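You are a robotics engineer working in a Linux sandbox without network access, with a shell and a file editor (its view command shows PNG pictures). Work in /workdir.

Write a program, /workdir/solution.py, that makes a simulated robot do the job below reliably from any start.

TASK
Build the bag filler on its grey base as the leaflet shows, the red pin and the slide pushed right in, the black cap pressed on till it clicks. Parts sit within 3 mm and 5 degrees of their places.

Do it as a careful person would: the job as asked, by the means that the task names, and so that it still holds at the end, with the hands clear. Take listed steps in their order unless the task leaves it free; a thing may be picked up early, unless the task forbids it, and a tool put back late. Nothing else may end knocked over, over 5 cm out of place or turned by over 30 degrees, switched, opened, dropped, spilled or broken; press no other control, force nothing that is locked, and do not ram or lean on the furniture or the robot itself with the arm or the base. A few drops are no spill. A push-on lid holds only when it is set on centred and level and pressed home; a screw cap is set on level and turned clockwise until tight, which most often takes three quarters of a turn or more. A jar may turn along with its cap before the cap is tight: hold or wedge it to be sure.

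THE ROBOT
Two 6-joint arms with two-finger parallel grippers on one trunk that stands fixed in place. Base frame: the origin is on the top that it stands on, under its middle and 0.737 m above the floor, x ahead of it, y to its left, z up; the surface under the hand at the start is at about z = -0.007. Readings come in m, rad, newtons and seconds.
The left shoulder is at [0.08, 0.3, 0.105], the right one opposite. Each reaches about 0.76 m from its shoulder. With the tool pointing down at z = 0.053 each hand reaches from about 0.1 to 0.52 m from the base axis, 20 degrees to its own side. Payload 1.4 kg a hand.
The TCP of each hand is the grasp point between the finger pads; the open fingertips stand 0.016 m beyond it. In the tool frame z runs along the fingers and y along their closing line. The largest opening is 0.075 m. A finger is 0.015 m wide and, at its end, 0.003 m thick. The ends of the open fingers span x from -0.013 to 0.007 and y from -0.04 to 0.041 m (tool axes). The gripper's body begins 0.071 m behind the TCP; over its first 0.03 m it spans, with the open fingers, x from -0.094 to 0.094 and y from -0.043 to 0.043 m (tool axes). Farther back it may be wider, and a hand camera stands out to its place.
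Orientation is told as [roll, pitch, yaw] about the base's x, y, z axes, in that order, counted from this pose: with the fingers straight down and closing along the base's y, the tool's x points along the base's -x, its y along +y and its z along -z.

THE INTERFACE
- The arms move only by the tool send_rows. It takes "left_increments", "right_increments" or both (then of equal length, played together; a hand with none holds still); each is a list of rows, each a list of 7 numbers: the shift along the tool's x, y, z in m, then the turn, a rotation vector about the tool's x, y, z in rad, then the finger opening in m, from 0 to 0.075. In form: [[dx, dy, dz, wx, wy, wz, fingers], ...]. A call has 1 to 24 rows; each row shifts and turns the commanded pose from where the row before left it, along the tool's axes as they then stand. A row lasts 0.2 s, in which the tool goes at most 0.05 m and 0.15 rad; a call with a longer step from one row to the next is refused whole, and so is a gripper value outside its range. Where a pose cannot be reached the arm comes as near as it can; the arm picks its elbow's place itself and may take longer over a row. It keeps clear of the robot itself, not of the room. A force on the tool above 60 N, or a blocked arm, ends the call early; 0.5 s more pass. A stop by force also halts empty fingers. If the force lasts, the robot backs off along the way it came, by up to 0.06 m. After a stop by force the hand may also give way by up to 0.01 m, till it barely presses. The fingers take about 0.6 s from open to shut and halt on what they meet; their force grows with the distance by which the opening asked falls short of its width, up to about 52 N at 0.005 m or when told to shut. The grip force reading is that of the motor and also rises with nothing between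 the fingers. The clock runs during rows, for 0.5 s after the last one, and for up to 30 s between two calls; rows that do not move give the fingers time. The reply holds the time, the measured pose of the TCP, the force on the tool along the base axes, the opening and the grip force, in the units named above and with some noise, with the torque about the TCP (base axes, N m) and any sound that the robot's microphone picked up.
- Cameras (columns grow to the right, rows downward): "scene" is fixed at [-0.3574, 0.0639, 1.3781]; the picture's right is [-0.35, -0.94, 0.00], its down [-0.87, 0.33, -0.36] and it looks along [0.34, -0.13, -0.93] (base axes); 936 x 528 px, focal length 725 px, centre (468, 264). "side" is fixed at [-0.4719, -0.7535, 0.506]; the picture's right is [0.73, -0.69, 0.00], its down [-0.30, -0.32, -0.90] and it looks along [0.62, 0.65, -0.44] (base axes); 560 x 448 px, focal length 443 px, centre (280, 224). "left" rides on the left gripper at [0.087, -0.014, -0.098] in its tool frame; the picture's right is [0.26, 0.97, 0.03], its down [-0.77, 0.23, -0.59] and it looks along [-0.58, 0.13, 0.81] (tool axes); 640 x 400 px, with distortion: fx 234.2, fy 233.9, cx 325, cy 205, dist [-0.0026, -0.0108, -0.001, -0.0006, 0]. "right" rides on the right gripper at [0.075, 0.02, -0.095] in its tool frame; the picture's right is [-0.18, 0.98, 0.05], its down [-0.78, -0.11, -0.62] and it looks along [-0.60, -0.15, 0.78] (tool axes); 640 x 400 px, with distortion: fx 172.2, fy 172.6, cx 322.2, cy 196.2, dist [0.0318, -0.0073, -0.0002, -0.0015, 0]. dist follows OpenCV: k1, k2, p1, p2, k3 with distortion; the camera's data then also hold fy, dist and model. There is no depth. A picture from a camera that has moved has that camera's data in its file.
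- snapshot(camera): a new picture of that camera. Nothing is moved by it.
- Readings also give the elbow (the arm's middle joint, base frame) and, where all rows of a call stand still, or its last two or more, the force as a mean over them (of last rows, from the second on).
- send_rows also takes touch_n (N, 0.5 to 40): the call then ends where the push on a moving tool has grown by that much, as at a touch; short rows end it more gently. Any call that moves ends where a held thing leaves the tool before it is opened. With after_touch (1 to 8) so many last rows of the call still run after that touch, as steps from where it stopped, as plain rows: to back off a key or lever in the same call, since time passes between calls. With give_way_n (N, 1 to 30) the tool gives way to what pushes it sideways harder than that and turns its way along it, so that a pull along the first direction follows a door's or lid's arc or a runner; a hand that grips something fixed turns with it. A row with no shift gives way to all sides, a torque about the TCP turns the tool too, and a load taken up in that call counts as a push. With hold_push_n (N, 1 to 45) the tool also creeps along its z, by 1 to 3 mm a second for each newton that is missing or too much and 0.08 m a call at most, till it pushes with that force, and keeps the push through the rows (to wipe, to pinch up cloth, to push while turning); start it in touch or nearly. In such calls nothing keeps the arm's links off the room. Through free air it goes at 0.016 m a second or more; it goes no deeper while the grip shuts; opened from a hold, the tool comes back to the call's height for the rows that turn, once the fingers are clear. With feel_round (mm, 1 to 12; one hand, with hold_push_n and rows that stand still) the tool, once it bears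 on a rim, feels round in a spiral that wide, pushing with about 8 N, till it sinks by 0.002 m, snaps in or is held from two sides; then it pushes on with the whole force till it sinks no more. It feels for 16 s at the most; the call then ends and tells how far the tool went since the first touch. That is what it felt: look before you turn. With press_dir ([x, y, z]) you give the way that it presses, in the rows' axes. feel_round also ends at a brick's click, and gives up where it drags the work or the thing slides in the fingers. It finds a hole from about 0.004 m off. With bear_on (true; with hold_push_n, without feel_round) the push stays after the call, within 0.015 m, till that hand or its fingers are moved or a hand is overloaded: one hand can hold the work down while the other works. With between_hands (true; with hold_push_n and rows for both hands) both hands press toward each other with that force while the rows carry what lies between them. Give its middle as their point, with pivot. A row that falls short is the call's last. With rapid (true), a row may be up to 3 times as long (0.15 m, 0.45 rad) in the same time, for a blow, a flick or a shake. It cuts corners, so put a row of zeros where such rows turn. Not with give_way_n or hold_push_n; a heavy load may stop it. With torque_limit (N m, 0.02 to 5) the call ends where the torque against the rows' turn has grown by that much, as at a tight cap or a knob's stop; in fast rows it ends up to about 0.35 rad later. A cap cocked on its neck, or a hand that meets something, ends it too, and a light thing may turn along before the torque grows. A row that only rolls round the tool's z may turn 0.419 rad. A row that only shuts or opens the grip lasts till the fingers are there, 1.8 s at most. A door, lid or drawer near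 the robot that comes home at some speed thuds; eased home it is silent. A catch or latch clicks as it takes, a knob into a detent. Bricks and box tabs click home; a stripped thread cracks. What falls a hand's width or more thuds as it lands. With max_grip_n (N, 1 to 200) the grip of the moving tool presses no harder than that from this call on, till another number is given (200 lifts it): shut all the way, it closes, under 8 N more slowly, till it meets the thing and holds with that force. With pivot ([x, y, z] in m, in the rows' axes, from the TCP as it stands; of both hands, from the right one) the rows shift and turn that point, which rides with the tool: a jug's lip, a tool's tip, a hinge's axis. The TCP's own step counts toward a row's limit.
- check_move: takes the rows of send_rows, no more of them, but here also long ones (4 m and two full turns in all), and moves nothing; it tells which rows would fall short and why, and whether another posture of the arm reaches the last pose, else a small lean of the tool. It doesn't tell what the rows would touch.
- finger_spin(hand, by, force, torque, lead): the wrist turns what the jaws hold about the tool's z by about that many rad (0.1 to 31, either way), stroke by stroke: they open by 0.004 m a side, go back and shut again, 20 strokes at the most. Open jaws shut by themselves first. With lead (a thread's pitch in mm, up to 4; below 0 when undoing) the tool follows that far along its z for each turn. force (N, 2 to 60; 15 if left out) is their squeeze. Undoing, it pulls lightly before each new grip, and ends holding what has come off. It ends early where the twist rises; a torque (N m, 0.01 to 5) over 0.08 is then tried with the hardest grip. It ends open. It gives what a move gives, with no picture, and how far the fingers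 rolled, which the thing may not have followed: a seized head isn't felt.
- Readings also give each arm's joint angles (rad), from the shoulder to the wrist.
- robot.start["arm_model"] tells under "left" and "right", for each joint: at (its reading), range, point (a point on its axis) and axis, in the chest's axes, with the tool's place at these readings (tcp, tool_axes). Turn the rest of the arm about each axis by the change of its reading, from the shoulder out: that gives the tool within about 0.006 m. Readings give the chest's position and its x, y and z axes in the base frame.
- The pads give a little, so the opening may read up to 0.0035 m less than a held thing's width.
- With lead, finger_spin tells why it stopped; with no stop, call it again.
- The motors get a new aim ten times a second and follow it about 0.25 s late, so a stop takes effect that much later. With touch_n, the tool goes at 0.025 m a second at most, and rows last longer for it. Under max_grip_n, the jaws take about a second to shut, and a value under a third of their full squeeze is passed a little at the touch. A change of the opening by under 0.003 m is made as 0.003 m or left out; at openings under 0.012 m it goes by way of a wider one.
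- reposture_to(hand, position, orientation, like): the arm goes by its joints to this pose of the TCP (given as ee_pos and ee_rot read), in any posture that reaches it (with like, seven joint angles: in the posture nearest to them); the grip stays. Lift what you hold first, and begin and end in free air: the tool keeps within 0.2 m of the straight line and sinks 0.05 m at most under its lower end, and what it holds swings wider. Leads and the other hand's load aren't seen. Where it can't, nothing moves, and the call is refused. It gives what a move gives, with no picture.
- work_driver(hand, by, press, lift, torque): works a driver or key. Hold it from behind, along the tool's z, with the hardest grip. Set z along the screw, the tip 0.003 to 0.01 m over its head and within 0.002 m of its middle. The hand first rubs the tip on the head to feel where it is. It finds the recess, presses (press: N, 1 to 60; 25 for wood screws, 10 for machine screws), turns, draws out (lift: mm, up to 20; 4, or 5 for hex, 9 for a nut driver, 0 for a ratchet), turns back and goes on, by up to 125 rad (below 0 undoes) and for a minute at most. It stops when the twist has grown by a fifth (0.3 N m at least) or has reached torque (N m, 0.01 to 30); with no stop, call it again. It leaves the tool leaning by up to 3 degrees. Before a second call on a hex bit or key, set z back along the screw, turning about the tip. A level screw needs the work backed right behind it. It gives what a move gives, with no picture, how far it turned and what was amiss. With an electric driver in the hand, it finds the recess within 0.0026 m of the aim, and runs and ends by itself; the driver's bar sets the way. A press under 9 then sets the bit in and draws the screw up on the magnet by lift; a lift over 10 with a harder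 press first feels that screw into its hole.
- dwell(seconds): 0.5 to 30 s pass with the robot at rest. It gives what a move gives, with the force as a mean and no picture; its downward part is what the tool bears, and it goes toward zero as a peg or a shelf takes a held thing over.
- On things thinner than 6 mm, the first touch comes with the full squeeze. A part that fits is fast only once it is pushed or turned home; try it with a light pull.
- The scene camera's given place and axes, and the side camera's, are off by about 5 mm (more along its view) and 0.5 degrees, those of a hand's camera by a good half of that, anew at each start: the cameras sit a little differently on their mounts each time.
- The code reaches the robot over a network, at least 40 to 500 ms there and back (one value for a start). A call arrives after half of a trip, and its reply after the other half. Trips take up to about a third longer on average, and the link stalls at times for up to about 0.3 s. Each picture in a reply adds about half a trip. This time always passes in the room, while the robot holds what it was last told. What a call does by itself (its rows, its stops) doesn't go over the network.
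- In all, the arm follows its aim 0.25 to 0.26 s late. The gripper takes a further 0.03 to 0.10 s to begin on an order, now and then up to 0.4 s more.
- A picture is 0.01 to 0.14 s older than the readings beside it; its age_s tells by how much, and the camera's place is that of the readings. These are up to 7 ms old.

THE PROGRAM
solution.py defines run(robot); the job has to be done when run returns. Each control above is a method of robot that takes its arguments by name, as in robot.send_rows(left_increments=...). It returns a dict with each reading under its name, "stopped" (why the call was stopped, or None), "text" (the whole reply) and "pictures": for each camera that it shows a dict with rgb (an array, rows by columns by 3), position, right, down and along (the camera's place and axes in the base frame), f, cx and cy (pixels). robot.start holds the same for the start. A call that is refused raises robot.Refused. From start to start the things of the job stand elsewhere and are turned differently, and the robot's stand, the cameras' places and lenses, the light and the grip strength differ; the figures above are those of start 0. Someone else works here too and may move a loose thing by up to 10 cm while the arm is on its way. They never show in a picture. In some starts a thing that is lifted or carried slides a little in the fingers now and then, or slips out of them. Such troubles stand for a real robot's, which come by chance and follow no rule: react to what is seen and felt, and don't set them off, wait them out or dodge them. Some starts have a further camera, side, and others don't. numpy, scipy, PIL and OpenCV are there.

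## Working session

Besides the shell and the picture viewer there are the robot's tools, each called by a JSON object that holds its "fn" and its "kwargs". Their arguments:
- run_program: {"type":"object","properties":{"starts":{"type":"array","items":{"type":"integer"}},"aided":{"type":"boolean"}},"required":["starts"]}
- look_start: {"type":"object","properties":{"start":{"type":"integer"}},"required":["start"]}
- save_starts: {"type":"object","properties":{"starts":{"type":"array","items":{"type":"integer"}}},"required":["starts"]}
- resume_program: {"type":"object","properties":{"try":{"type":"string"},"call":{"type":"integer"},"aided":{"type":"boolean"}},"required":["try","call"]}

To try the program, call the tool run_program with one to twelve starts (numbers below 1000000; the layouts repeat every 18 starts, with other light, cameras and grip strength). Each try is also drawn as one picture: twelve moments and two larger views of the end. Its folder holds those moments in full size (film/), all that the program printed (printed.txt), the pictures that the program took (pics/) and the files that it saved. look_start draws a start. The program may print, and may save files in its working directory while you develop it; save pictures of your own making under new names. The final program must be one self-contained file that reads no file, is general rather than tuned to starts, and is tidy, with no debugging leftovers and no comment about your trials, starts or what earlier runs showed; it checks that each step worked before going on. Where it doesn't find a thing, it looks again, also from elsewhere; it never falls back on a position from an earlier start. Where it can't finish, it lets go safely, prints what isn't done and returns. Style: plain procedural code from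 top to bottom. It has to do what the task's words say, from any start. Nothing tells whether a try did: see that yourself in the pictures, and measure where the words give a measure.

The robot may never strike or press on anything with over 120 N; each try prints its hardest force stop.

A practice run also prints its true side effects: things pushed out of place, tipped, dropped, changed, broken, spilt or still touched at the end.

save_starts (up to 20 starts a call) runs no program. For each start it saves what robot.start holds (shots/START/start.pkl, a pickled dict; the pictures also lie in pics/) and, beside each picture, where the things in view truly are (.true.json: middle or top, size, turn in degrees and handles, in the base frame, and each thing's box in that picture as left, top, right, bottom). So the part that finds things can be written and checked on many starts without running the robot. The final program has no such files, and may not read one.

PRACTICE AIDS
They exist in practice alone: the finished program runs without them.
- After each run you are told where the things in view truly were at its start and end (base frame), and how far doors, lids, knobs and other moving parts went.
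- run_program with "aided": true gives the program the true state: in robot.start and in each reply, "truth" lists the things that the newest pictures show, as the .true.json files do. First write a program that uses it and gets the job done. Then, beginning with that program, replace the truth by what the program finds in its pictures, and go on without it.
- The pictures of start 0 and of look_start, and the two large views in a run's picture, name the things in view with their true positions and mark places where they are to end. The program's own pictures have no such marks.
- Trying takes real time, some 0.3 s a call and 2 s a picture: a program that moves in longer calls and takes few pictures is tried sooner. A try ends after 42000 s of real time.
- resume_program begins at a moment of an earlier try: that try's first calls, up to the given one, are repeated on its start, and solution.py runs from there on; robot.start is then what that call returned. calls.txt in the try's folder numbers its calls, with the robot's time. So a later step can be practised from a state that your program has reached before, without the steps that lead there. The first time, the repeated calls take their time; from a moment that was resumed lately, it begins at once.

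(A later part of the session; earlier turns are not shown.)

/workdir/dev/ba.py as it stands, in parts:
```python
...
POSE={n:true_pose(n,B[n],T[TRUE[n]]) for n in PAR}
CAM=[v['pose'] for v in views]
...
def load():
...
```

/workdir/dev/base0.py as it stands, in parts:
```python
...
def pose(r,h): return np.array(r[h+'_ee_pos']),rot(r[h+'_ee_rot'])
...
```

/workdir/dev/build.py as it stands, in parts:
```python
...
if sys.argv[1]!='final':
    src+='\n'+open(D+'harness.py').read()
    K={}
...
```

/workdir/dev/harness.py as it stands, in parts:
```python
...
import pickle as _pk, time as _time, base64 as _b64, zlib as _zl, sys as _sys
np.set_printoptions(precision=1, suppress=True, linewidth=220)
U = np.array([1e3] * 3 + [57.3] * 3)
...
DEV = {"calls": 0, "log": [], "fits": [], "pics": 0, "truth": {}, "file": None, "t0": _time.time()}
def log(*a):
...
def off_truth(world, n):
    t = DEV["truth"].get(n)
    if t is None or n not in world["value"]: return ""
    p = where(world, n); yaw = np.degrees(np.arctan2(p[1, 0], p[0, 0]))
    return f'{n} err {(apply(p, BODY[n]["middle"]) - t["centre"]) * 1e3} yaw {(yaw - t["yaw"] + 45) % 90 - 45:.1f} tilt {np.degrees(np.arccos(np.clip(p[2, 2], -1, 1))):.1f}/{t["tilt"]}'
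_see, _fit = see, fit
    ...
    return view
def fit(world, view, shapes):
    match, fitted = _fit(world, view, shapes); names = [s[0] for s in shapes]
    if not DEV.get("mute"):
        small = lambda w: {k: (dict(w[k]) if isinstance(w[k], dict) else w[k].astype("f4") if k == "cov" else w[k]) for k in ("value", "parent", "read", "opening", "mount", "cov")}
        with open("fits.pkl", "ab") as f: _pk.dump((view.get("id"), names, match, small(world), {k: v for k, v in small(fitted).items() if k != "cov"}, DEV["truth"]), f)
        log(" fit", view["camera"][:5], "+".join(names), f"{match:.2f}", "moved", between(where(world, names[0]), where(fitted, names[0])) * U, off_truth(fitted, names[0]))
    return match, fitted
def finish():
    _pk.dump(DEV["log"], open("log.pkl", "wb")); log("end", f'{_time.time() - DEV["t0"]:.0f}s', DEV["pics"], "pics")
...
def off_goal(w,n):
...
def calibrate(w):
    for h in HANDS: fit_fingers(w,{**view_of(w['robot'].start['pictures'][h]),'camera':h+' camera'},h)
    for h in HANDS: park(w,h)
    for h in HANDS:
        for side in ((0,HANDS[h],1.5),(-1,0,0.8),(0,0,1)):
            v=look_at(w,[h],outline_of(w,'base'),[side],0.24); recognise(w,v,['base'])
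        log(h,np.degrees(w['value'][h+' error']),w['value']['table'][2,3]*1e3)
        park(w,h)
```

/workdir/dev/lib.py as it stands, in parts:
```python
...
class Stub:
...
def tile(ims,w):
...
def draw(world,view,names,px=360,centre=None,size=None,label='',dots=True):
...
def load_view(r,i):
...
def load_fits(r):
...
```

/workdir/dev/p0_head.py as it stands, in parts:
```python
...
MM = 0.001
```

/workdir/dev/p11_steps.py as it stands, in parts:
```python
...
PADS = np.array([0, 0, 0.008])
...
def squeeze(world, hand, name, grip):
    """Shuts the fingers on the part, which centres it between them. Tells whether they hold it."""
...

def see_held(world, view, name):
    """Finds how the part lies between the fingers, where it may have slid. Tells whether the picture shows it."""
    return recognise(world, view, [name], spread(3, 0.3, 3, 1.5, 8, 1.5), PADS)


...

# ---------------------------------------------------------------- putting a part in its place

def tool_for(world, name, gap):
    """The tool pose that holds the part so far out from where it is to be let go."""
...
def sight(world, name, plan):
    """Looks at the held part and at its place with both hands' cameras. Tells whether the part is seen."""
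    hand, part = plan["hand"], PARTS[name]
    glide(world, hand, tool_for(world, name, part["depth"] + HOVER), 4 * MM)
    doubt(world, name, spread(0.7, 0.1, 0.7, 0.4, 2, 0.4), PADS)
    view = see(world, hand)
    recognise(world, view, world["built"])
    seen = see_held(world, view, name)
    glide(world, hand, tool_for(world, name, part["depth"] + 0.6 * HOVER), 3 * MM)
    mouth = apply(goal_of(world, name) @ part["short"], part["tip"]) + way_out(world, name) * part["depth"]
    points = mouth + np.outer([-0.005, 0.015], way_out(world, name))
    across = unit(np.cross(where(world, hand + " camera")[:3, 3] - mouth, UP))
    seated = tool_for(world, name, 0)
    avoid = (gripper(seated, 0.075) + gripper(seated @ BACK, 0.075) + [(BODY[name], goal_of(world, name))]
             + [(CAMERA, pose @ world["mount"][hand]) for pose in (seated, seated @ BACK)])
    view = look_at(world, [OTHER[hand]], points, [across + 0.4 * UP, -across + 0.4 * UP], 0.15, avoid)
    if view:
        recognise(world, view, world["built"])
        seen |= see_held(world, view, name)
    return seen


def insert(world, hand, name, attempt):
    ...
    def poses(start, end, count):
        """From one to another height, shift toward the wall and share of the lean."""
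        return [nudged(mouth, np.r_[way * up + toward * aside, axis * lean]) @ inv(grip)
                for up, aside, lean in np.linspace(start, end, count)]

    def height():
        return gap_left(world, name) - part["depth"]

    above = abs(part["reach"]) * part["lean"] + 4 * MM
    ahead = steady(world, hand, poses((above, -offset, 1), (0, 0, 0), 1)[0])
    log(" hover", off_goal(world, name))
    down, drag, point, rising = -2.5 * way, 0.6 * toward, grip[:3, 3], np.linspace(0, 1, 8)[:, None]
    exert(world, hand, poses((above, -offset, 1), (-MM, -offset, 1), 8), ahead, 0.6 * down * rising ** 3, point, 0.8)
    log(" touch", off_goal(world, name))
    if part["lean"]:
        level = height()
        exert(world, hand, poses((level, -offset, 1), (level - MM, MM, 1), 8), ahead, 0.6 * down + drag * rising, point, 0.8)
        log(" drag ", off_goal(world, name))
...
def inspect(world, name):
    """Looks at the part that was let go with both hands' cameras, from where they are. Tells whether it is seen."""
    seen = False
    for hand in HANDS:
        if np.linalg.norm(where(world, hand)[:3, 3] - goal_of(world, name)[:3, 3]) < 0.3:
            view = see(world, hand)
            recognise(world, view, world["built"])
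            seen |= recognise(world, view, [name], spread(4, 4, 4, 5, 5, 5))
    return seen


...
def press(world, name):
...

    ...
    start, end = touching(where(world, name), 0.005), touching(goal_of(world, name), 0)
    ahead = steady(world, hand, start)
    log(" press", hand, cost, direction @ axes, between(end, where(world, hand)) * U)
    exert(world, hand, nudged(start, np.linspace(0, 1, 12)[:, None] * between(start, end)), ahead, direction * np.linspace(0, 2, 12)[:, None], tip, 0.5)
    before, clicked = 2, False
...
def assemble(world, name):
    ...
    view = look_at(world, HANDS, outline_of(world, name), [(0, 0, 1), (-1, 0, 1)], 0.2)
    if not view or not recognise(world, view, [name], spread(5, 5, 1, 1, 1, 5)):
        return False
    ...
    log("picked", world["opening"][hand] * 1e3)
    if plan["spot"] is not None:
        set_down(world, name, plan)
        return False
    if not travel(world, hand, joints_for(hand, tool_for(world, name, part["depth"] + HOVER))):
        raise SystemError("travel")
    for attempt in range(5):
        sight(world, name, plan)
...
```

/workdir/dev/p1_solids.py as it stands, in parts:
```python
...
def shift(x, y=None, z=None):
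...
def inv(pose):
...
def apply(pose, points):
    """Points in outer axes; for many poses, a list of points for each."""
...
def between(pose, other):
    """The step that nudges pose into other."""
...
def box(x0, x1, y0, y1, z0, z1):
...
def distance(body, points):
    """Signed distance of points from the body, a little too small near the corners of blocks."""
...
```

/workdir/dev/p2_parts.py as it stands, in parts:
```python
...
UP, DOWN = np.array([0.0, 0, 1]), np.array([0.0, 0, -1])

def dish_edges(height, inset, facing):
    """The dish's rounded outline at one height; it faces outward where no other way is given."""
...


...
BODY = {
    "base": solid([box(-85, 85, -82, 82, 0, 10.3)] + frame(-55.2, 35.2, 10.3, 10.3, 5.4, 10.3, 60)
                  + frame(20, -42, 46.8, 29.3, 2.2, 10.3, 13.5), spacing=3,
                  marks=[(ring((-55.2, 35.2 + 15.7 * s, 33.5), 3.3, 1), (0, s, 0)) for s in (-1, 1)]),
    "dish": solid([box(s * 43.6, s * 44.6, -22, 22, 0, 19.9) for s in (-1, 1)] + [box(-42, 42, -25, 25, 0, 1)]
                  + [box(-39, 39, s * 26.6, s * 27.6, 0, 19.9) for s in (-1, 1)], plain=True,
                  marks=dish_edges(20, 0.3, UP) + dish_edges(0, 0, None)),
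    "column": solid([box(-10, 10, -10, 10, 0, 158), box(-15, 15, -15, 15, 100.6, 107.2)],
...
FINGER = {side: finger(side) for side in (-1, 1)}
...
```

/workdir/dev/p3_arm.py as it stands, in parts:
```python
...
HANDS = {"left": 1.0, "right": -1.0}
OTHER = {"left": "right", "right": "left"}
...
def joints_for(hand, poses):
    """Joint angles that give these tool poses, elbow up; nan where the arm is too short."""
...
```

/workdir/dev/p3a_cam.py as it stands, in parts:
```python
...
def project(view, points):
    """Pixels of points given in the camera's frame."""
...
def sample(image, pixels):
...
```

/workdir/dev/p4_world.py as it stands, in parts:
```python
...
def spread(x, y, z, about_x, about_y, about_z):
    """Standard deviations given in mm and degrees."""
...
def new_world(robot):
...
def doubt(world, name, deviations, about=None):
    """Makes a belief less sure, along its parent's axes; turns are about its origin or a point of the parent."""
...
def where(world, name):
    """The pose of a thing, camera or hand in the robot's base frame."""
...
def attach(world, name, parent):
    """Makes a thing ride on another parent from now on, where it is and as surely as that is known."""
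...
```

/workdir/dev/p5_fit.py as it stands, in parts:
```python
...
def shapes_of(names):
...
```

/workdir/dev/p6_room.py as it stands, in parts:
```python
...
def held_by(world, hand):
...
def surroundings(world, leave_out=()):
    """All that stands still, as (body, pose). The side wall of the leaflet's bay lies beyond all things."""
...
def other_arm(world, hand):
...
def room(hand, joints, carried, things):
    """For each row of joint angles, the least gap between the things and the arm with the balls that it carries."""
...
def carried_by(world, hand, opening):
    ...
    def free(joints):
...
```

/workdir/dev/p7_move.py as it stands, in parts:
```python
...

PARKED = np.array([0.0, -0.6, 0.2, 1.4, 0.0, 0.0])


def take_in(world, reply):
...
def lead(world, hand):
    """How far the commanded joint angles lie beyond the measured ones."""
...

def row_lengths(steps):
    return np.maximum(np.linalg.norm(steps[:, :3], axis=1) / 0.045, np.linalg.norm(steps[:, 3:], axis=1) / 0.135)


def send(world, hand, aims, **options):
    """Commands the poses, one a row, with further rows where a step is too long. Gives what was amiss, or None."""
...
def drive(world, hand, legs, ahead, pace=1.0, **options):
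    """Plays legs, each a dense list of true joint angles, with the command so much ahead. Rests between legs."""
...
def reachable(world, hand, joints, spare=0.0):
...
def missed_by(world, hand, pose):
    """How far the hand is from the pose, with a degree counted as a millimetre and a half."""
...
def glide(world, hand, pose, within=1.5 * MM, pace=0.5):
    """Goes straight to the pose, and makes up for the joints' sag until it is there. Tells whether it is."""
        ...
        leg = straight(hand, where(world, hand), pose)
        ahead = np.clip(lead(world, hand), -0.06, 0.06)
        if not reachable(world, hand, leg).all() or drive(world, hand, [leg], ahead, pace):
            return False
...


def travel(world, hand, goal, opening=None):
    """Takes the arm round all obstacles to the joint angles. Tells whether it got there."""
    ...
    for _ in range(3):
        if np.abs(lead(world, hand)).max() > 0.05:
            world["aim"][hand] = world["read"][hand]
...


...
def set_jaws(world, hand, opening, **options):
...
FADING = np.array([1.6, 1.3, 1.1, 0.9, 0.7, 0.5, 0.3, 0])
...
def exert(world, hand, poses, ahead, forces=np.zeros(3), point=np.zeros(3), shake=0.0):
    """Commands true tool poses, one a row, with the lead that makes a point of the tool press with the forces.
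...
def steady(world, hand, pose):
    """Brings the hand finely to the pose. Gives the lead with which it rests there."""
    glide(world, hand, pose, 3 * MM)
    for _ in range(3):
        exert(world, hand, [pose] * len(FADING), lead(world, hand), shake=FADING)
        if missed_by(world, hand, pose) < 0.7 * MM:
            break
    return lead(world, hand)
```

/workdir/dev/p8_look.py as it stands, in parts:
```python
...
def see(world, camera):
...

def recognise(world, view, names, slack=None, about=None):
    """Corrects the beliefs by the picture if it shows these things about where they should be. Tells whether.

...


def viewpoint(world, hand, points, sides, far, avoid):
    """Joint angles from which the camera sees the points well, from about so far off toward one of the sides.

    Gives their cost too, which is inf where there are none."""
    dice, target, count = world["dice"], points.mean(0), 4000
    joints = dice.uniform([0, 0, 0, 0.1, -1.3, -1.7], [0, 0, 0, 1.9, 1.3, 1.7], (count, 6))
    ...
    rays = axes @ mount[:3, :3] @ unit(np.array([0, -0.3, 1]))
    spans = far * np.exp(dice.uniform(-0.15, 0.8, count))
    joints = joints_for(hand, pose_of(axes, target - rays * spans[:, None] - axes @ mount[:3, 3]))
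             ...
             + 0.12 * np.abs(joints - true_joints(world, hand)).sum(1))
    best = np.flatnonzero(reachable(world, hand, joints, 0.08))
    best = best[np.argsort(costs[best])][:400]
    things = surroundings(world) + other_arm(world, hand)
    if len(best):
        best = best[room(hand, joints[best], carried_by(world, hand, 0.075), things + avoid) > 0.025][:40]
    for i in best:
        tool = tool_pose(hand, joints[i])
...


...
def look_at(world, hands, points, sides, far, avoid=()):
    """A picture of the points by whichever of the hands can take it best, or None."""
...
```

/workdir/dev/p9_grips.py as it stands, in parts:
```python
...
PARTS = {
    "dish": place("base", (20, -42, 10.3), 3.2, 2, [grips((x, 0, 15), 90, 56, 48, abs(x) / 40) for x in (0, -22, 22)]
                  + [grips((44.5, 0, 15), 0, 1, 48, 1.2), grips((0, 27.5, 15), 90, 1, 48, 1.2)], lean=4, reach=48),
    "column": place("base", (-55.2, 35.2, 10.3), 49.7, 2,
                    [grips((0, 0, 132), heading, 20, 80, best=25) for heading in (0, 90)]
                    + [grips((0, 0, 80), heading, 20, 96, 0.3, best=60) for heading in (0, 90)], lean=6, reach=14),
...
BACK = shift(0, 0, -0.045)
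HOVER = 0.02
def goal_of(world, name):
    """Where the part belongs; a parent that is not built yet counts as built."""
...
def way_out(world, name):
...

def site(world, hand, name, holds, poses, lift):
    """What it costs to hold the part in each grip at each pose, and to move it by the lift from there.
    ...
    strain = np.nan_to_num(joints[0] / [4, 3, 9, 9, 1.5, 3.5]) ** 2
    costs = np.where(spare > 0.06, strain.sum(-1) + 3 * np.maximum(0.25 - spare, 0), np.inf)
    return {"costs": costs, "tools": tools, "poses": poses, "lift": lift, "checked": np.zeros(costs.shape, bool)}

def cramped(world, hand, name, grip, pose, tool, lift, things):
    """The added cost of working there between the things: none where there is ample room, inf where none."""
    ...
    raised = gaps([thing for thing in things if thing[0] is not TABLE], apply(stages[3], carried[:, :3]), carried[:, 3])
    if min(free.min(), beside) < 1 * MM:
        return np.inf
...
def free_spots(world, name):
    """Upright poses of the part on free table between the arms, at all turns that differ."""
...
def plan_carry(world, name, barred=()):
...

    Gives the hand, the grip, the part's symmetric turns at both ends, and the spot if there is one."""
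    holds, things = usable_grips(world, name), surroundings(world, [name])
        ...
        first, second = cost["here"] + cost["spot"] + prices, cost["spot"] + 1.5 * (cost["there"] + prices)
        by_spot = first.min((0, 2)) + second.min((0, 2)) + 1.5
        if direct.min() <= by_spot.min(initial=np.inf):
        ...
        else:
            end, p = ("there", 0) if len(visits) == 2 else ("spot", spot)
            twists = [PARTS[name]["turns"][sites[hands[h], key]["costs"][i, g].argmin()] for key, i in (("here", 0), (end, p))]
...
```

View /workdir/v/a.png

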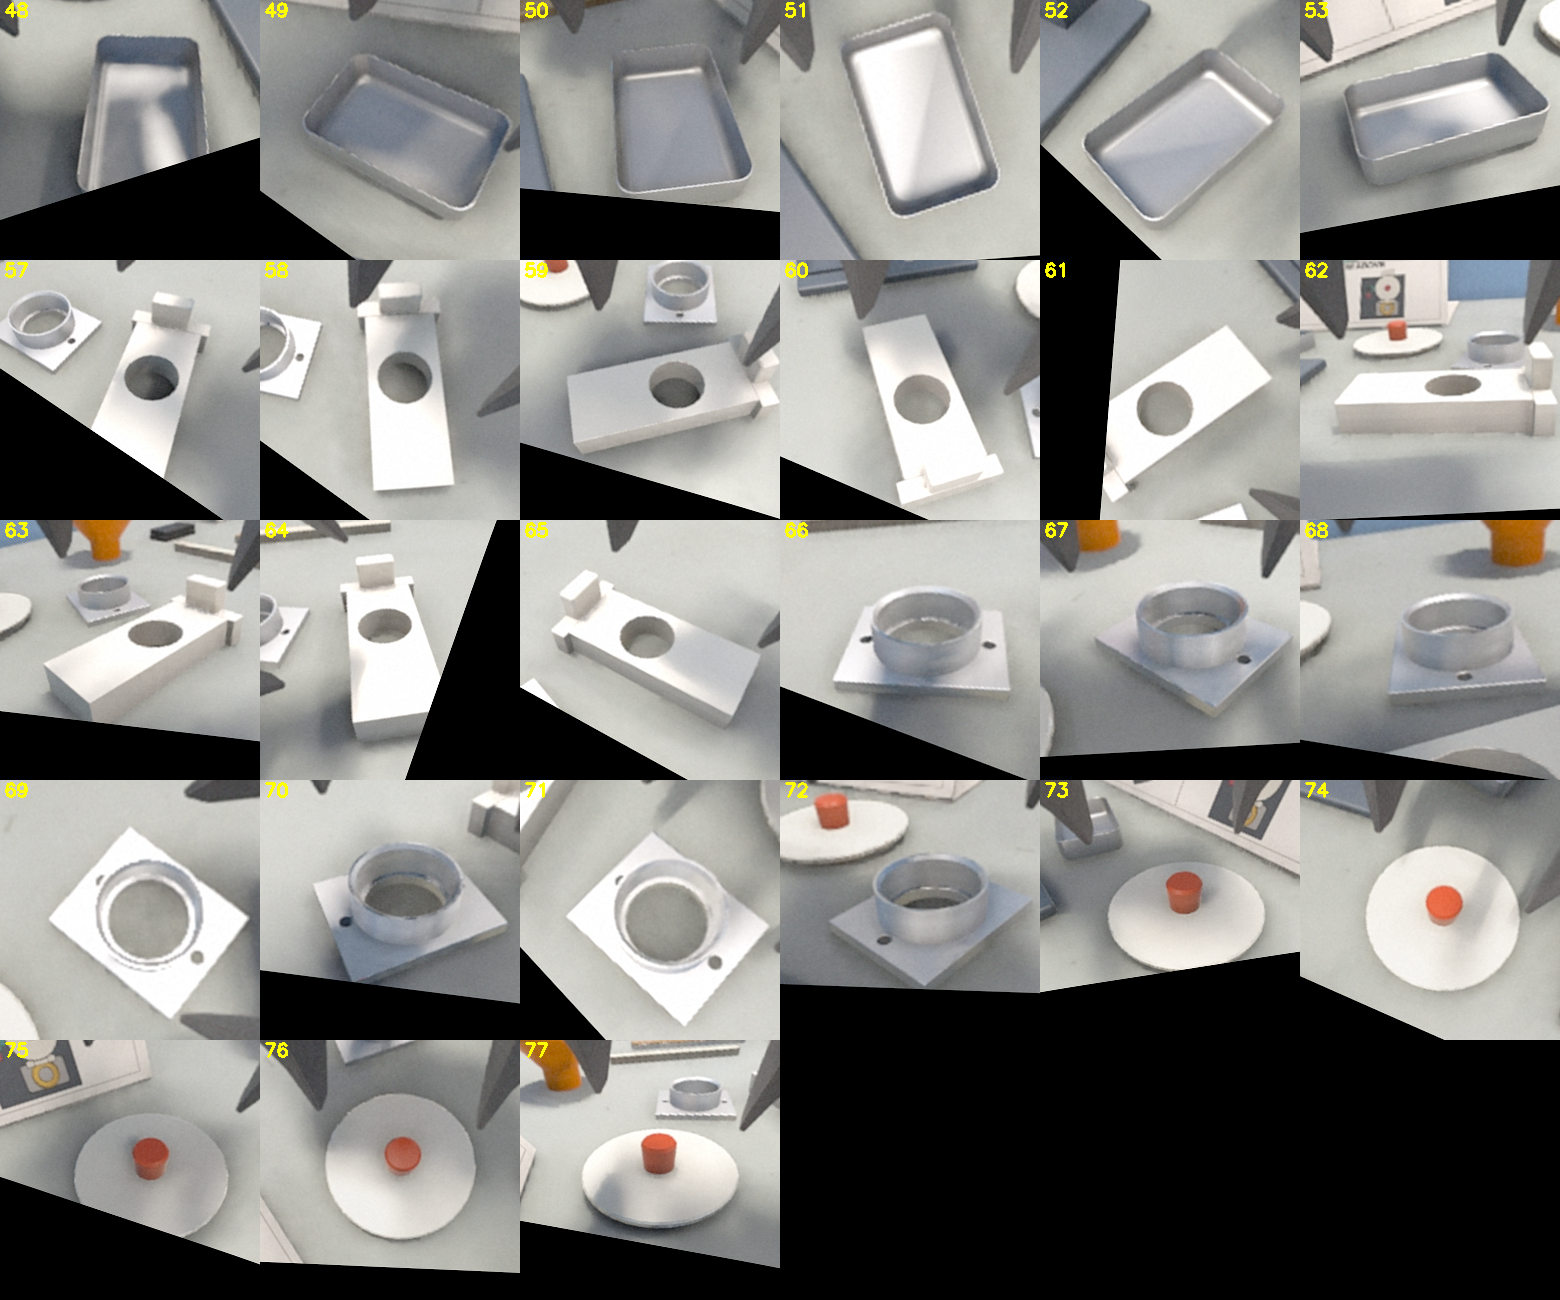

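```bash
cd /workdir/dev; python3 - <<'E'
def sub(f,*pairs):
    s=open(f).read()
    for a,b in zip(pairs[::2],pairs[1::2]):
        assert s.count(a)==1,(f,a,s.count(a)); s=s.replace(a,b)
    open(f,'w').write(s)
open('ed.py','w').write('''def sub(f,*pairs):
    s=open(f).read()
    for a,b in zip(pairs[::2],pairs[1::2]):
        assert s.count(a)==1,(f,a,s.count(a)); s=s.replace(a,b)
    open(f,'w').write(s)
def cut(f,a,b,new):
    """replace from a up to (not including) b; b=None -> end"""
    s=open(f).read(); assert s.count(a)==1,(f,a,s.count(a)); i=s.index(a); j=len(s) if b is None else s.index(b,i+1)
    open(f,'w').write(s[:i]+new+s[j:])
''')
from ed import *
sub('p2_parts.py','''[box(s * 43.6, s * 44.6, -22, 22, 0, 19.9) for s in (-1, 1)] + [box(-42, 42, -25, 25, 0, 1)]
                  + [box(-39, 39, s * 26.6, s * 27.6, 0, 19.9) for s in (-1, 1)], plain=True,
                  marks=dish_edges(20, 0.3, UP) + dish_edges(0, 0, None)),''','''[slab * s for s in ((1, 1, 1), (-1, 1, 1), (1, -1, 1), (-1, -1, 1)) for slab in DISH_QUARTER],
                  plain=True, marks=dish_edges(20, 0.3, UP) + dish_edges(1.7, 1.7, None)),''',
'''def dish_edges(''','''DISH_QUARTER = [np.array([(x, y, z) for x, y in plan for z in heights], float) for plan, heights in (
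    (((0, 0), (42.5, 0), (42.5, 21), (38, 25.5), (0, 25.5)), (0, 3)),
    (((0, 26.5), (0, 27.5), (39, 27.3), (39, 26.3)), (4, 19.9)),
    (((43.5, 0), (44.5, 0), (44.3, 22), (43.3, 22)), (4, 19.9)),
    (((39, 27.3), (39, 26.3), (44.3, 22), (43.3, 22)), (4, 19.9)))]


def dish_edges(''')
cut('p8_look.py','def recognise(','def viewpoint(','''def unsure(world, name, slack, moved=np.zeros(3), about=None):
    """A copy of the world in which the thing has moved so far along its parent's axes, give or take the slack."""
    value = {**world["value"], name: shift(moved) @ world["value"][name]}
    changed = {**world, "value": value, "cov": world["cov"].copy()}
    doubt(changed, name, slack, about)
    return changed


def recognise(world, views, names, others=()):
    """Corrects the beliefs by the pictures if they show these things about where they should be. Tells whether.

    The others are worlds in which something has moved; one of them wins where it fits clearly better."""
    results = []
    for fitted in [world, *others]:
        matches = []
        for view in views:
            match, after = fit(fitted, view, shapes_of(names))
            matches.append(max(match, 0.3))
            fitted = after if match >= 0.4 else fitted
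        results.append((np.mean(matches) - 0.06 * bool(results), max(matches), fitted))
    _, match, fitted = max(results, key=lambda result: result[0])
    if match >= 0.48:
        world.update(fitted)
    return match >= 0.48


''')
sub('p8_look.py','''    best = np.flatnonzero(reachable(world, hand, joints, 0.08))
    best = best[np.argsort(costs[best])][:400]
    things = surroundings(world) + other_arm(world, hand)
    if len(best):
        best = best[room(hand, joints[best], carried_by(world, hand, 0.075), things + avoid) > 0.025][:40]
''','''    order = np.flatnonzero(reachable(world, hand, joints, 0.08))
    order, best = order[np.argsort(costs[order])], []
    things = surroundings(world) + other_arm(world, hand)
    while len(order) and len(best) < 30:
        some, order = order[:200], order[200:]
        best += list(some[room(hand, joints[some], carried_by(world, hand, 0.075), things + avoid) > 0.025][:40])
''','dice.uniform(-0.15, 0.8, count)','dice.uniform(-0.15, 1.0, count)','points.mean(0), 4000','points.mean(0), 6000')
sub('p7_move.py','''def row_lengths(''','''def sag(world, hand):
    """The lead, as far as the weight of the arm and of a part can account for it."""
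    return np.clip(lead(world, hand), -MOST_SAG, MOST_SAG)


def row_lengths(''','''PARKED = np.array([0.0, -0.6, 0.2, 1.4, 0.0, 0.0])
''','''PARKED = np.array([0.0, -0.6, 0.2, 1.4, 0.0, 0.0])
MOST_SAG = np.radians([0.7, 2.2, 2.2, 4, 4, 3])
''','''        ahead = np.clip(lead(world, hand), -0.06, 0.06)
        if not reachable(world, hand, leg).all() or drive(world, hand, [leg], ahead, pace):''','''        if not reachable(world, hand, leg).all() or drive(world, hand, [leg], sag(world, hand), pace):''',
'if np.abs(lead(world, hand)).max() > 0.05:','if (np.abs(lead(world, hand)) > MOST_SAG).any():',
'''    """Brings the hand finely to the pose. Gives the lead with which it rests there."""
    glide(world, hand, pose, 3 * MM)
    for _ in range(3):
        exert(world, hand, [pose] * len(FADING), lead(world, hand), shake=FADING)
        if missed_by(world, hand, pose) < 0.7 * MM:
            break
    return lead(world, hand)
''','''    """Brings the hand finely to the pose. Tells whether it is there."""
    if not glide(world, hand, pose, 3 * MM):
        return False
    for _ in range(3):
        exert(world, hand, [pose] * len(FADING), sag(world, hand), shake=FADING)
        if missed_by(world, hand, pose) < 0.7 * MM:
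            break
    return missed_by(world, hand, pose) < 2.5 * MM
''')
sub('p9_grips.py','def site(world, hand, name, holds, poses, lift):','def site(world, hand, name, holds, poses, lift, margin=0.08):','spare > 0.06','spare > margin',
'def cramped(world, hand, name, grip, pose, tool, lift, things):','def cramped(world, hand, name, grip, pose, tool, lift, things, margin=1 * MM):','min(free.min(), beside) < 1 * MM','min(free.min(), beside) < margin',
'second.min((0, 2)) + 1.5','second.min((0, 2)) + 3')
cut('p9_grips.py','            end, p = ("there", 0)',None,'''            twist = PARTS[name]["turns"][sites[hands[h], "here"]["costs"][0, g].argmin()]
            return {"hand": hands[h], "grip": holds[g], "cost": total, "twist": twist,
                    "spot": None if len(visits) == 2 else stops["spot"][0][spot]}
    return None


def destination(world, name, plan, poses, lift):
    """The best of the poses for letting go of the part as it is now held, or None. Turns the part's frame to suit."""
    hand, grip, things = plan["hand"], {**plan["grip"], "pose": inv(world["value"][name])}, surroundings(world)
    at = site(world, hand, name, [grip], poses, lift, 0.02)
    for _ in range(300):
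        index = np.unravel_index(at["costs"].argmin(), at["costs"].shape)
        if not np.isfinite(at["costs"][index]):
            break
        if at["checked"][index]:
            world["value"][name] = world["value"][name] @ inv(PARTS[name]["turns"][index[2]])
            return poses[index[0]]
        at["checked"][index] = True
        at["costs"][index] += cramped(world, hand, name, grip, poses[index[0]], at["tools"][index], lift, things, -1.5 * MM)
    return None


''')
sub('p9_grips.py',"the part's symmetric turns at both ends, and the spot","the symmetric turn of the part that goes with it, and the spot")
cut('p11_steps.py','def see_held(','# ---------------------------------------------------------------- putting','''def see_held(world, views, name):
    """Finds how the part lies between the fingers, where it may have slid. Tells whether the pictures show it."""
    fall = DOWN @ where(world, world["parent"][name])[:3, :3] * [1, 0, 1]
    doubt(world, name, spread(0.7, 0.15, 0.7, 0.4, 2, 0.4), PADS)
    slid = [unsure(world, name, spread(3.5, 0.3, 3.5, 1, 7, 1), far * MM * fall, PADS) for far in (2, 14, 27)]
    return recognise(world, views, [name], slid)


def soundly_held(world, name, plan):
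    """Whether both pads still bear on the part."""
    pads = np.array([(0, side * plan["grip"]["width"] / 2, 0.009) for side in FINGER])
    return (abs(world["opening"][plan["hand"]] - plan["grip"]["width"]) < 4 * MM
            and distance(BODY[name], apply(inv(world["value"][name]), pads)).max() < 3 * MM)


def let_go(world, hand, opening, parent="table"):
    """Eases the arm, opens the hand and draws it back."""
    name = held_by(world, hand)
    send(world, hand, np.array([world["read"][hand]] * 2))
    if name:
        attach(world, name, parent)
        doubt(world, name, spread(1, 1, 1, 1.5, 1.5, 1.5))
    set_jaws(world, hand, opening)
    glide(world, hand, where(world, hand) @ BACK, 0.012, 0.4)


def pick(world, name, plan):
    """Takes the part as planned and lifts it. Tells whether the hand has it."""
    hand, grip = plan["hand"], plan["grip"]
    world["value"][name] = world["value"][name] @ plan["twist"]
    if not travel(world, hand, joints_for(hand, where(world, name) @ grip["pose"] @ BACK), grip["opening"]):
        return False
    for back in (0.045, 0.022):
        glide(world, hand, where(world, name) @ grip["pose"] @ shift(0, 0, -back), 4 * MM)
        if not recognise(world, [see(world, hand)], [name]):
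            return False
    if not glide(world, hand, where(world, name) @ grip["pose"], pace=0.3) or not squeeze(world, hand, name, grip):
        let_go(world, hand, grip["opening"])
        return False
    glide(world, hand, shift(0, 0, 0.05) @ where(world, hand), 8 * MM, 0.3)
    return see_held(world, [see(world, hand)], name)


def bring(world, name, hand, pose):
    """Carries the part to the pose, and looks on the way whether it has slid. Tells whether it is there."""
    for raised in (0.13, 0):
        joints = joints_for(hand, pose @ inv(world["value"][name])) - [0, raised, 0, 0, 0, 0]
        if not reachable(world, hand, joints) or not travel(world, hand, joints):
            return False
        if raised and not see_held(world, [see(world, hand)], name):
            return False
    return True


def set_down(world, name, plan):
    """Stands the held part on the planned spot, or else on another. Tells whether it did."""
    hand, lift = plan["hand"], UP * 0.04
    spot = None if plan["spot"] is None else destination(world, name, plan, plan["spot"][None], lift)
    spot = destination(world, name, plan, free_spots(world, name), lift) if spot is None else spot
    if spot is None or not bring(world, name, hand, shift(0.7 * lift) @ spot):
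        return False
    tool = spot @ inv(world["value"][name])
    steady(world, hand, shift(0, 0, 0.01) @ tool)
    exert(world, hand, [shift(0, 0, z * MM) @ tool for z in np.linspace(9, -4, 8)], sag(world, hand), shake=FADING / 2)
    let_go(world, hand, plan["grip"]["opening"])
    return True


''')
sub('p11_steps.py','''    glide(world, hand, tool_for(world, name, part["depth"] + HOVER), 4 * MM)
    doubt(world, name, spread(0.7, 0.1, 0.7, 0.4, 2, 0.4), PADS)
    view = see(world, hand)
    recognise(world, view, world["built"])
    seen = see_held(world, view, name)
    glide(world, hand, tool_for(world, name, part["depth"] + 0.6 * HOVER), 3 * MM)
''','''    glide(world, hand, tool_for(world, name, part["depth"] + 0.7 * HOVER), 3 * MM)
    views = [see(world, hand)]
    recognise(world, views, world["built"])
''','''    view = look_at(world, [OTHER[hand]], points, [across + 0.4 * UP, -across + 0.4 * UP], 0.15, avoid)
    if view:
        recognise(world, view, world["built"])
        seen |= see_held(world, view, name)
    return seen
''','''    view = look_at(world, [OTHER[hand]], points, [across + 0.4 * UP, -across + 0.4 * UP], 0.15, avoid)
    if view and recognise(world, [view], world["built"]):
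        views.append(view)
    return see_held(world, views, name)
''','''    ahead = steady(world, hand, poses((above, -offset, 1), (0, 0, 0), 1)[0])
''','''    if not steady(world, hand, poses((above, -offset, 1), (0, 0, 0), 1)[0]):
        log(" unsteady", off_goal(world, name))
        return False
    ahead = sag(world, hand)
''','''    seen = False
    for hand in HANDS:
        if np.linalg.norm(where(world, hand)[:3, 3] - goal_of(world, name)[:3, 3]) < 0.3:
            view = see(world, hand)
            recognise(world, view, world["built"])
            seen |= recognise(world, view, [name], spread(4, 4, 4, 5, 5, 5))
    return seen
''','''    doubt(world, "base", spread(0.7, 0.7, 0, 0, 0, 0.3))
    near = [hand for hand in HANDS if np.linalg.norm(where(world, hand)[:3, 3] - goal_of(world, name)[:3, 3]) < 0.35]
    views = [view for view in [see(world, hand) for hand in near] if recognise(world, [view], world["built"])]
    return bool(views) and recognise(world, views, [name], [unsure(world, name, spread(4, 4, 4, 5, 5, 5))])
''','''    view = see(world, hand)
    recognise(world, view, world["built"])
    recognise(world, view, [name])
''','''    views = [see(world, hand)]
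    recognise(world, views, world["built"])
    recognise(world, views, [name])
''','''    ahead = steady(world, hand, start)
''','''    steady(world, hand, start)
    ahead = sag(world, hand)
''','recognise(world, view, [name], spread(5, 5, 1, 1, 1, 5)):','recognise(world, [view], [name], [unsure(world, name, spread(5, 5, 1, 1, 1, 5))]):',
'''    if plan["spot"] is not None:
        set_down(world, name, plan)
        return False
    if not travel(world, hand, joints_for(hand, tool_for(world, name, part["depth"] + HOVER))):
        raise SystemError("travel")
''','''    entry, lift = goal_of(world, name) @ part["short"], way_out(world, name) * (part["depth"] + HOVER)
    if plan["spot"] is not None or not soundly_held(world, name, plan) or destination(world, name, plan, entry[None], lift) is None:
        log("set down", soundly_held(world, name, plan), set_down(world, name, plan))
        return False
    if not bring(world, name, hand, shift(lift) @ entry):
        raise SystemError("travel")
''')
sub('harness.py',"recognise(w,v,['base'])","recognise(w,[v],['base'])")
cut('harness.py','def fit(world, view, shapes):','def finish():','''_rec = recognise
def small(w): return {k: (dict(w[k]) if isinstance(w[k], dict) else w[k].astype("f4") if k == "cov" else w[k]) for k in ("value", "parent", "read", "opening", "mount", "cov")}
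def fit(world, view, shapes):
    match, fitted = _fit(world, view, shapes); DEV.setdefault("m", []).append(match); return match, fitted
def recognise(world, views, names, others=(), **kw):
    before = small(world); was = where(world, names[0]); DEV["m"] = []; ok = _rec(world, views, names, others, **kw)
    if not DEV.get("mute"):
        with open("fits.pkl", "ab") as f:
            for v in views: _pk.dump((v.get("id"), names, max(DEV["m"]), before, {k: v for k, v in small(world).items() if k != "cov"}, DEV["truth"]), f)
        ms = " ".join("/".join(f"{m * 100:.0f}" for m in DEV["m"][i:i + len(views)]) for i in range(0, len(DEV["m"]), len(views)))
        log(" see", ",".join(v["camera"][0] + str(v.get("id")) for v in views), names[0] + "+" * (len(names) - 1), ms, "moved" if ok else "NOT SEEN", between(was, where(world, names[0])) * U, off_truth(world, names[0]))
    return ok
''')
sub('harness.py',"""return f'{n} err {(apply(p, BODY[n]["middle"]) - t["centre"]) * 1e3}""","""return f'err {(apply(p, BODY[n]["middle"]) - t["centre"]) * 1e3}""")
sub('harness.py',"np.set_printoptions(precision=1, suppress=True, linewidth=220)","np.set_printoptions(linewidth=220, formatter={'float': lambda x: f'{x:.1f}'})")
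E
python3 build.py m4 start=3 resume='../runs/009*/cp_*.pkl'
cat > t.py <<'E'
from lib import *
exec(open('p11_steps.py').read())
F=load_fits('013')
for i,n in ((27,'dish'),(30,'dish'),(45,'dish'),(71,'column'),(73,'column')):
    f=[f for f in F if f['id']==i and f['names']==[n]][0]; w={**new_world(Stub(3)),**f['before']}
    if i in (30,45): w['value'][n]=keep
    if i==73: w['value'][n]=keep
    v=load_view('013',i); t0=time.time(); a=w['value'][n]
    fall = DOWN @ where(w, w["parent"][n])[:3, :3] * [1, 0, 1]
    ms=[fit(x,v,shapes_of([n]))[0] for x in [w]+[unsure(w, n, spread(3.5, 0.3, 3.5, 1, 7, 1), far * MM * fall, PADS) for far in (2, 14, 27)]]
    t0=time.time(); print(i,np.array(ms),see_held(w,[v],n),between(a,w['value'][n])*U,time.time()-t0); keep=w['value'][n]
E
python3 t.py
```

```text
resume call 16 ../runs/009_start3/cp_0016_calibrated.pkl
27 [0.58 0.57 0.57 0.34] True [-0.64  0.45 -1.3  -1.51  0.72 -0.13] 0.7808446884155273
30 [0.41 0.63 0.63 0.58] True [ 1.83  0.24  5.3   0.4  -1.17 -0.18] 0.8325352668762207
45 [0.61 0.64 0.63 0.62] True [-0.39  0.11  0.61  0.08 -0.2  -0.14] 0.7434508800506592
71 [0.41 0.5  0.6  0.74] True [21.7   1.27 24.01 -0.33 -0.09 -0.02] 0.792496919631958
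73 [0.68 0.72 0.72 0.45] True [ 2.41 -0.82  0.84  0.    0.45 -0.69] 0.6634585857391357
```

```bash
cd /workdir/dev; cat > t.py <<'E'
from lib import *
exec(open('p11_steps.py').read())
F=load_fits('013'); ims=[]
for i,n in ((21,'dish'),(27,'dish'),(30,'dish'),(58,'dish')):
    f=[f for f in F if f['id']==i and f['names']==[n]][0]; w={**new_world(Stub(3)),**f['before']}
    if i in (30,45): w['value'][n]=keep
    v=load_view('013',i)
    if i in(27,30): see_held(w,[v],n)
    else: recognise(w,[v],[n],[unsure(w,n,spread(4,4,4,5,5,5))])
    keep=w['value'][n]; ims+=[draw(w,v,[n],400,size=.1,dots=d) for d in (0,1)]
cv2.imwrite('../v/a.png',tile(ims,4))
E
python3 t.py
```

```text
(no output)
```

View /workdir/v/a.png

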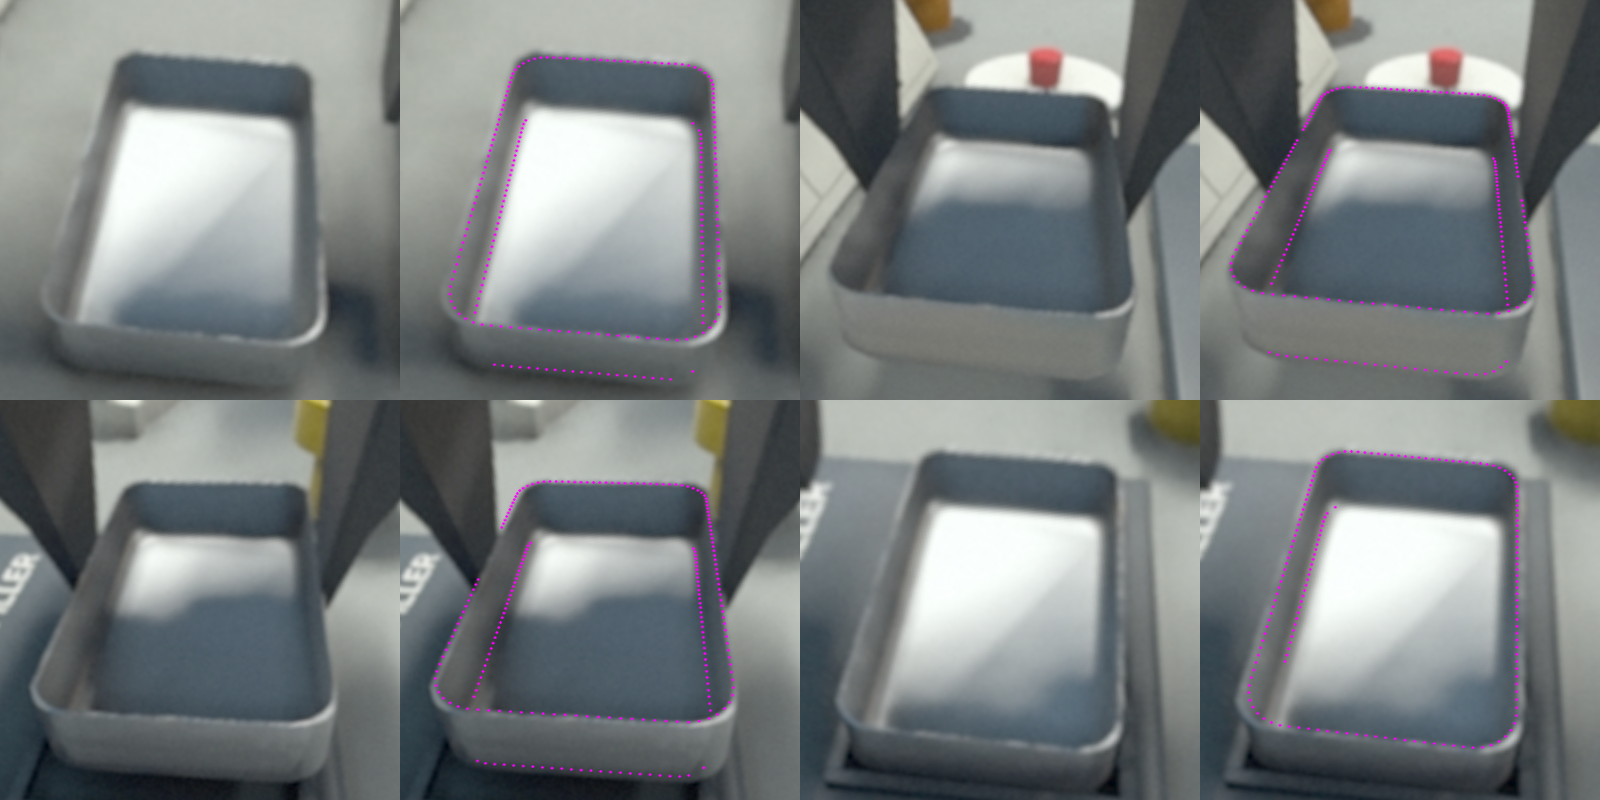

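```bash
cd /workdir/dev; tail -22 ba.py | cut -c1-200; cat > t.py <<'E'
import sys; sys.argv=['x']
src=open('ba.py').read(); exec(src[:src.index('def pick(')])
st=pickle.load(open('ba.pkl','rb')); print(type(st),len(st))
E
python3 t.py
```

```text
                    Q=all_edges(D[key][0],eye)[0]
                    if len(Q)==len(P): d=f(CAM[i],POSE[n],Q)/D[key][1]; J.append(np.where(abs(d)<20,d,0)); idx.append(6*len(V)+3*len(names)+j)
            J=np.array(J).T; H[np.ix_(idx,idx)]+=J.T@(J*w[:,None]); g[idx]+=J.T@(w*r)
        W=1/np.array([.01]*3+[.06]*3)**2; s=slice(6*i,6*i+6); H[s,s]+=np.diag(W); g[s]+=W*between(CAM[i],views[i]['pose'])
    for m,n in enumerate(names):
        s=slice(6*len(V)+3*m,6*len(V)+3*m+3); W=1/np.array([.0003,.0003,.003])**2*(1 if shape else 100); H[s,s]+=np.diag(W); g[s]+=W*between(POSE[n],true_pose(n,B[n],T[TRUE[n]]))[[0,1,5]]
    for j in range(N-len(keys),N): H[j,j]+=2
    x=np.linalg.solve(H,g)*1.3
    for i in range(len(V)): CAM[i]=nudged(CAM[i],x[6*i:6*i+6])
    for m,n in enumerate(names):
        d=x[6*len(V)+3*m:][:3]; POSE[n]=nudged(POSE[n],np.array([d[0],d[1],0,0,0,d[2]]))
    for j,(n,k) in enumerate(keys): PAR[n][k]+=float(x[N-len(keys)+j])
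    for n in shape: B[n]=make(n,PAR[n])
    return np.concatenate(tot).mean()
def save(): pickle.dump((CAM,POSE,PAR),open('/workdir/dev/ba.pkl','wb'))
def load():
    c,p,q=pickle.load(open('/workdir/dev/ba.pkl','rb')); CAM[:]=c; POSE.update(p)
    for n in q: PAR[n].update({k:v for k,v in q[n].items() if k in PAR[n]}); B[n]=make(n,PAR[n])
def show(): 
    for n in PAR: print(n,' '.join('%s=%.1f'%kv for kv in PAR[n].items()))
def sheet(spec,px,w):
    ims=[overlay(i,n,B[n]['radius']*2.05+0.004,px) for n,I in spec for i in I]; cv2.imwrite('/workdir/v/a.png',tile(ims,w))
<class 'tuple'> 3
```

```bash
cd /workdir/dev; cat > t.py <<'E'
exec(open('ba.py').read()); load(); print(PAR['dish'])
ims=[]
for i in range(48,54):
    x,y=np.meshgrid(np.linspace(-55,55,528),np.linspace(-38,38,365))
    im=sample(views[i]['rgb'],project(views[i],apply(inv(CAM[i])@POSE['dish'],np.dstack([x,y,0*x+20])*MM)))
    im=((im.clip(0,255)/255)**0.8*255).astype('u1')[...,::-1].copy()
    for X in(-45,45):
        for Y in(-12,0,12): cv2.circle(im,(int((X+55)/110*527),int((Y+38)/76*364)),1,(0,0,255),-1)
    for Y in(-28,28):
        for X in(-30,-15,0,15,30): cv2.circle(im,(int((X+55)/110*527),int((Y+38)/76*364)),1,(0,0,255),-1)
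    ims.append(im)
cv2.imwrite('../v/a.png',tile(ims,3))
E
python3 t.py
```

```text
{'r': 9.673160345840635, 't': 0.5737193816778464}
```

View /workdir/v/a.png

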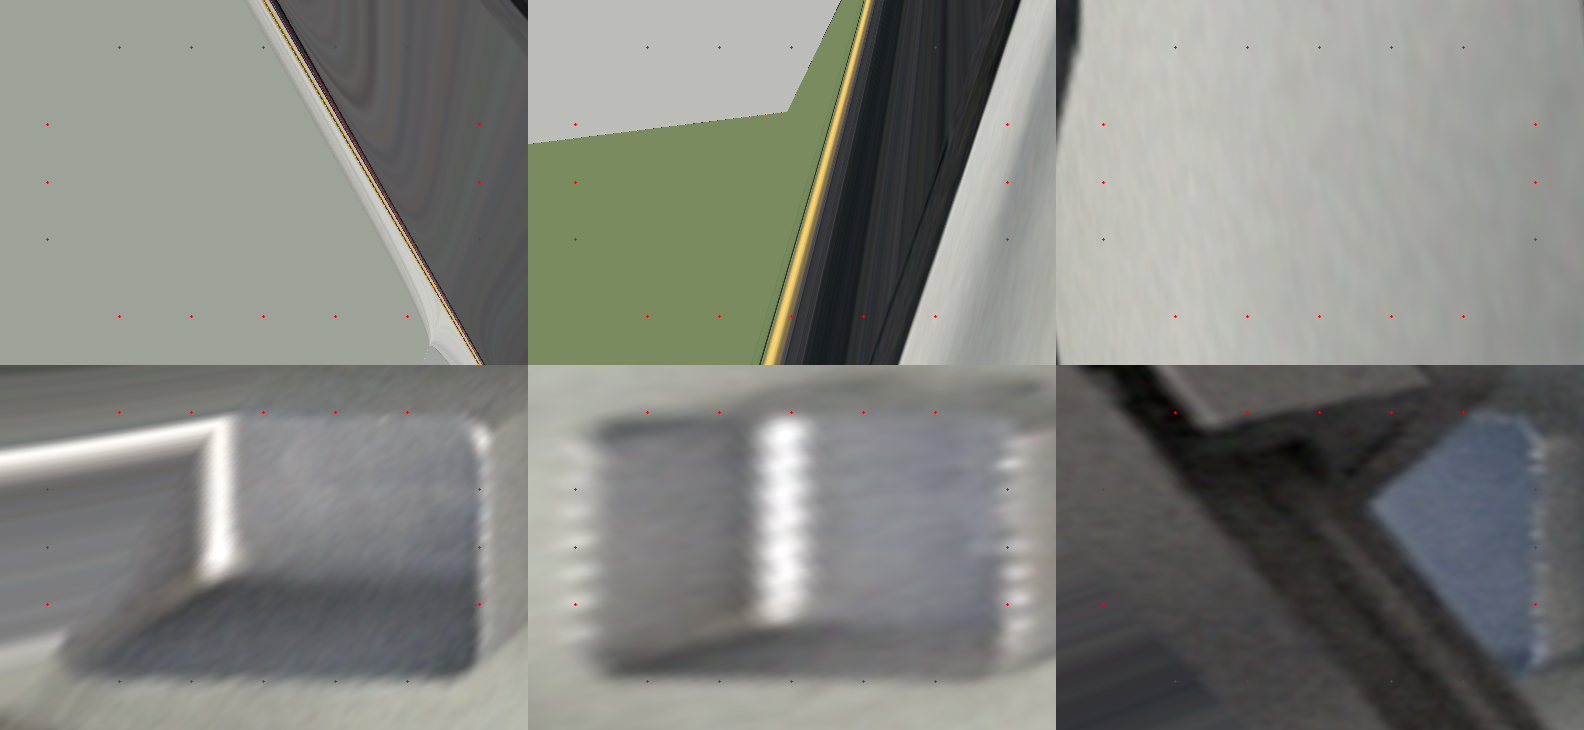

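```bash
cd /workdir/dev; sed -i 's/range(48,54)/range(40,46)/; s/528/420/; s/527/419/g; s/365/290/; s/364/289/g' t.py; python3 t.py
```

```text
{'r': 9.673160345840635, 't': 0.5737193816778464}
```

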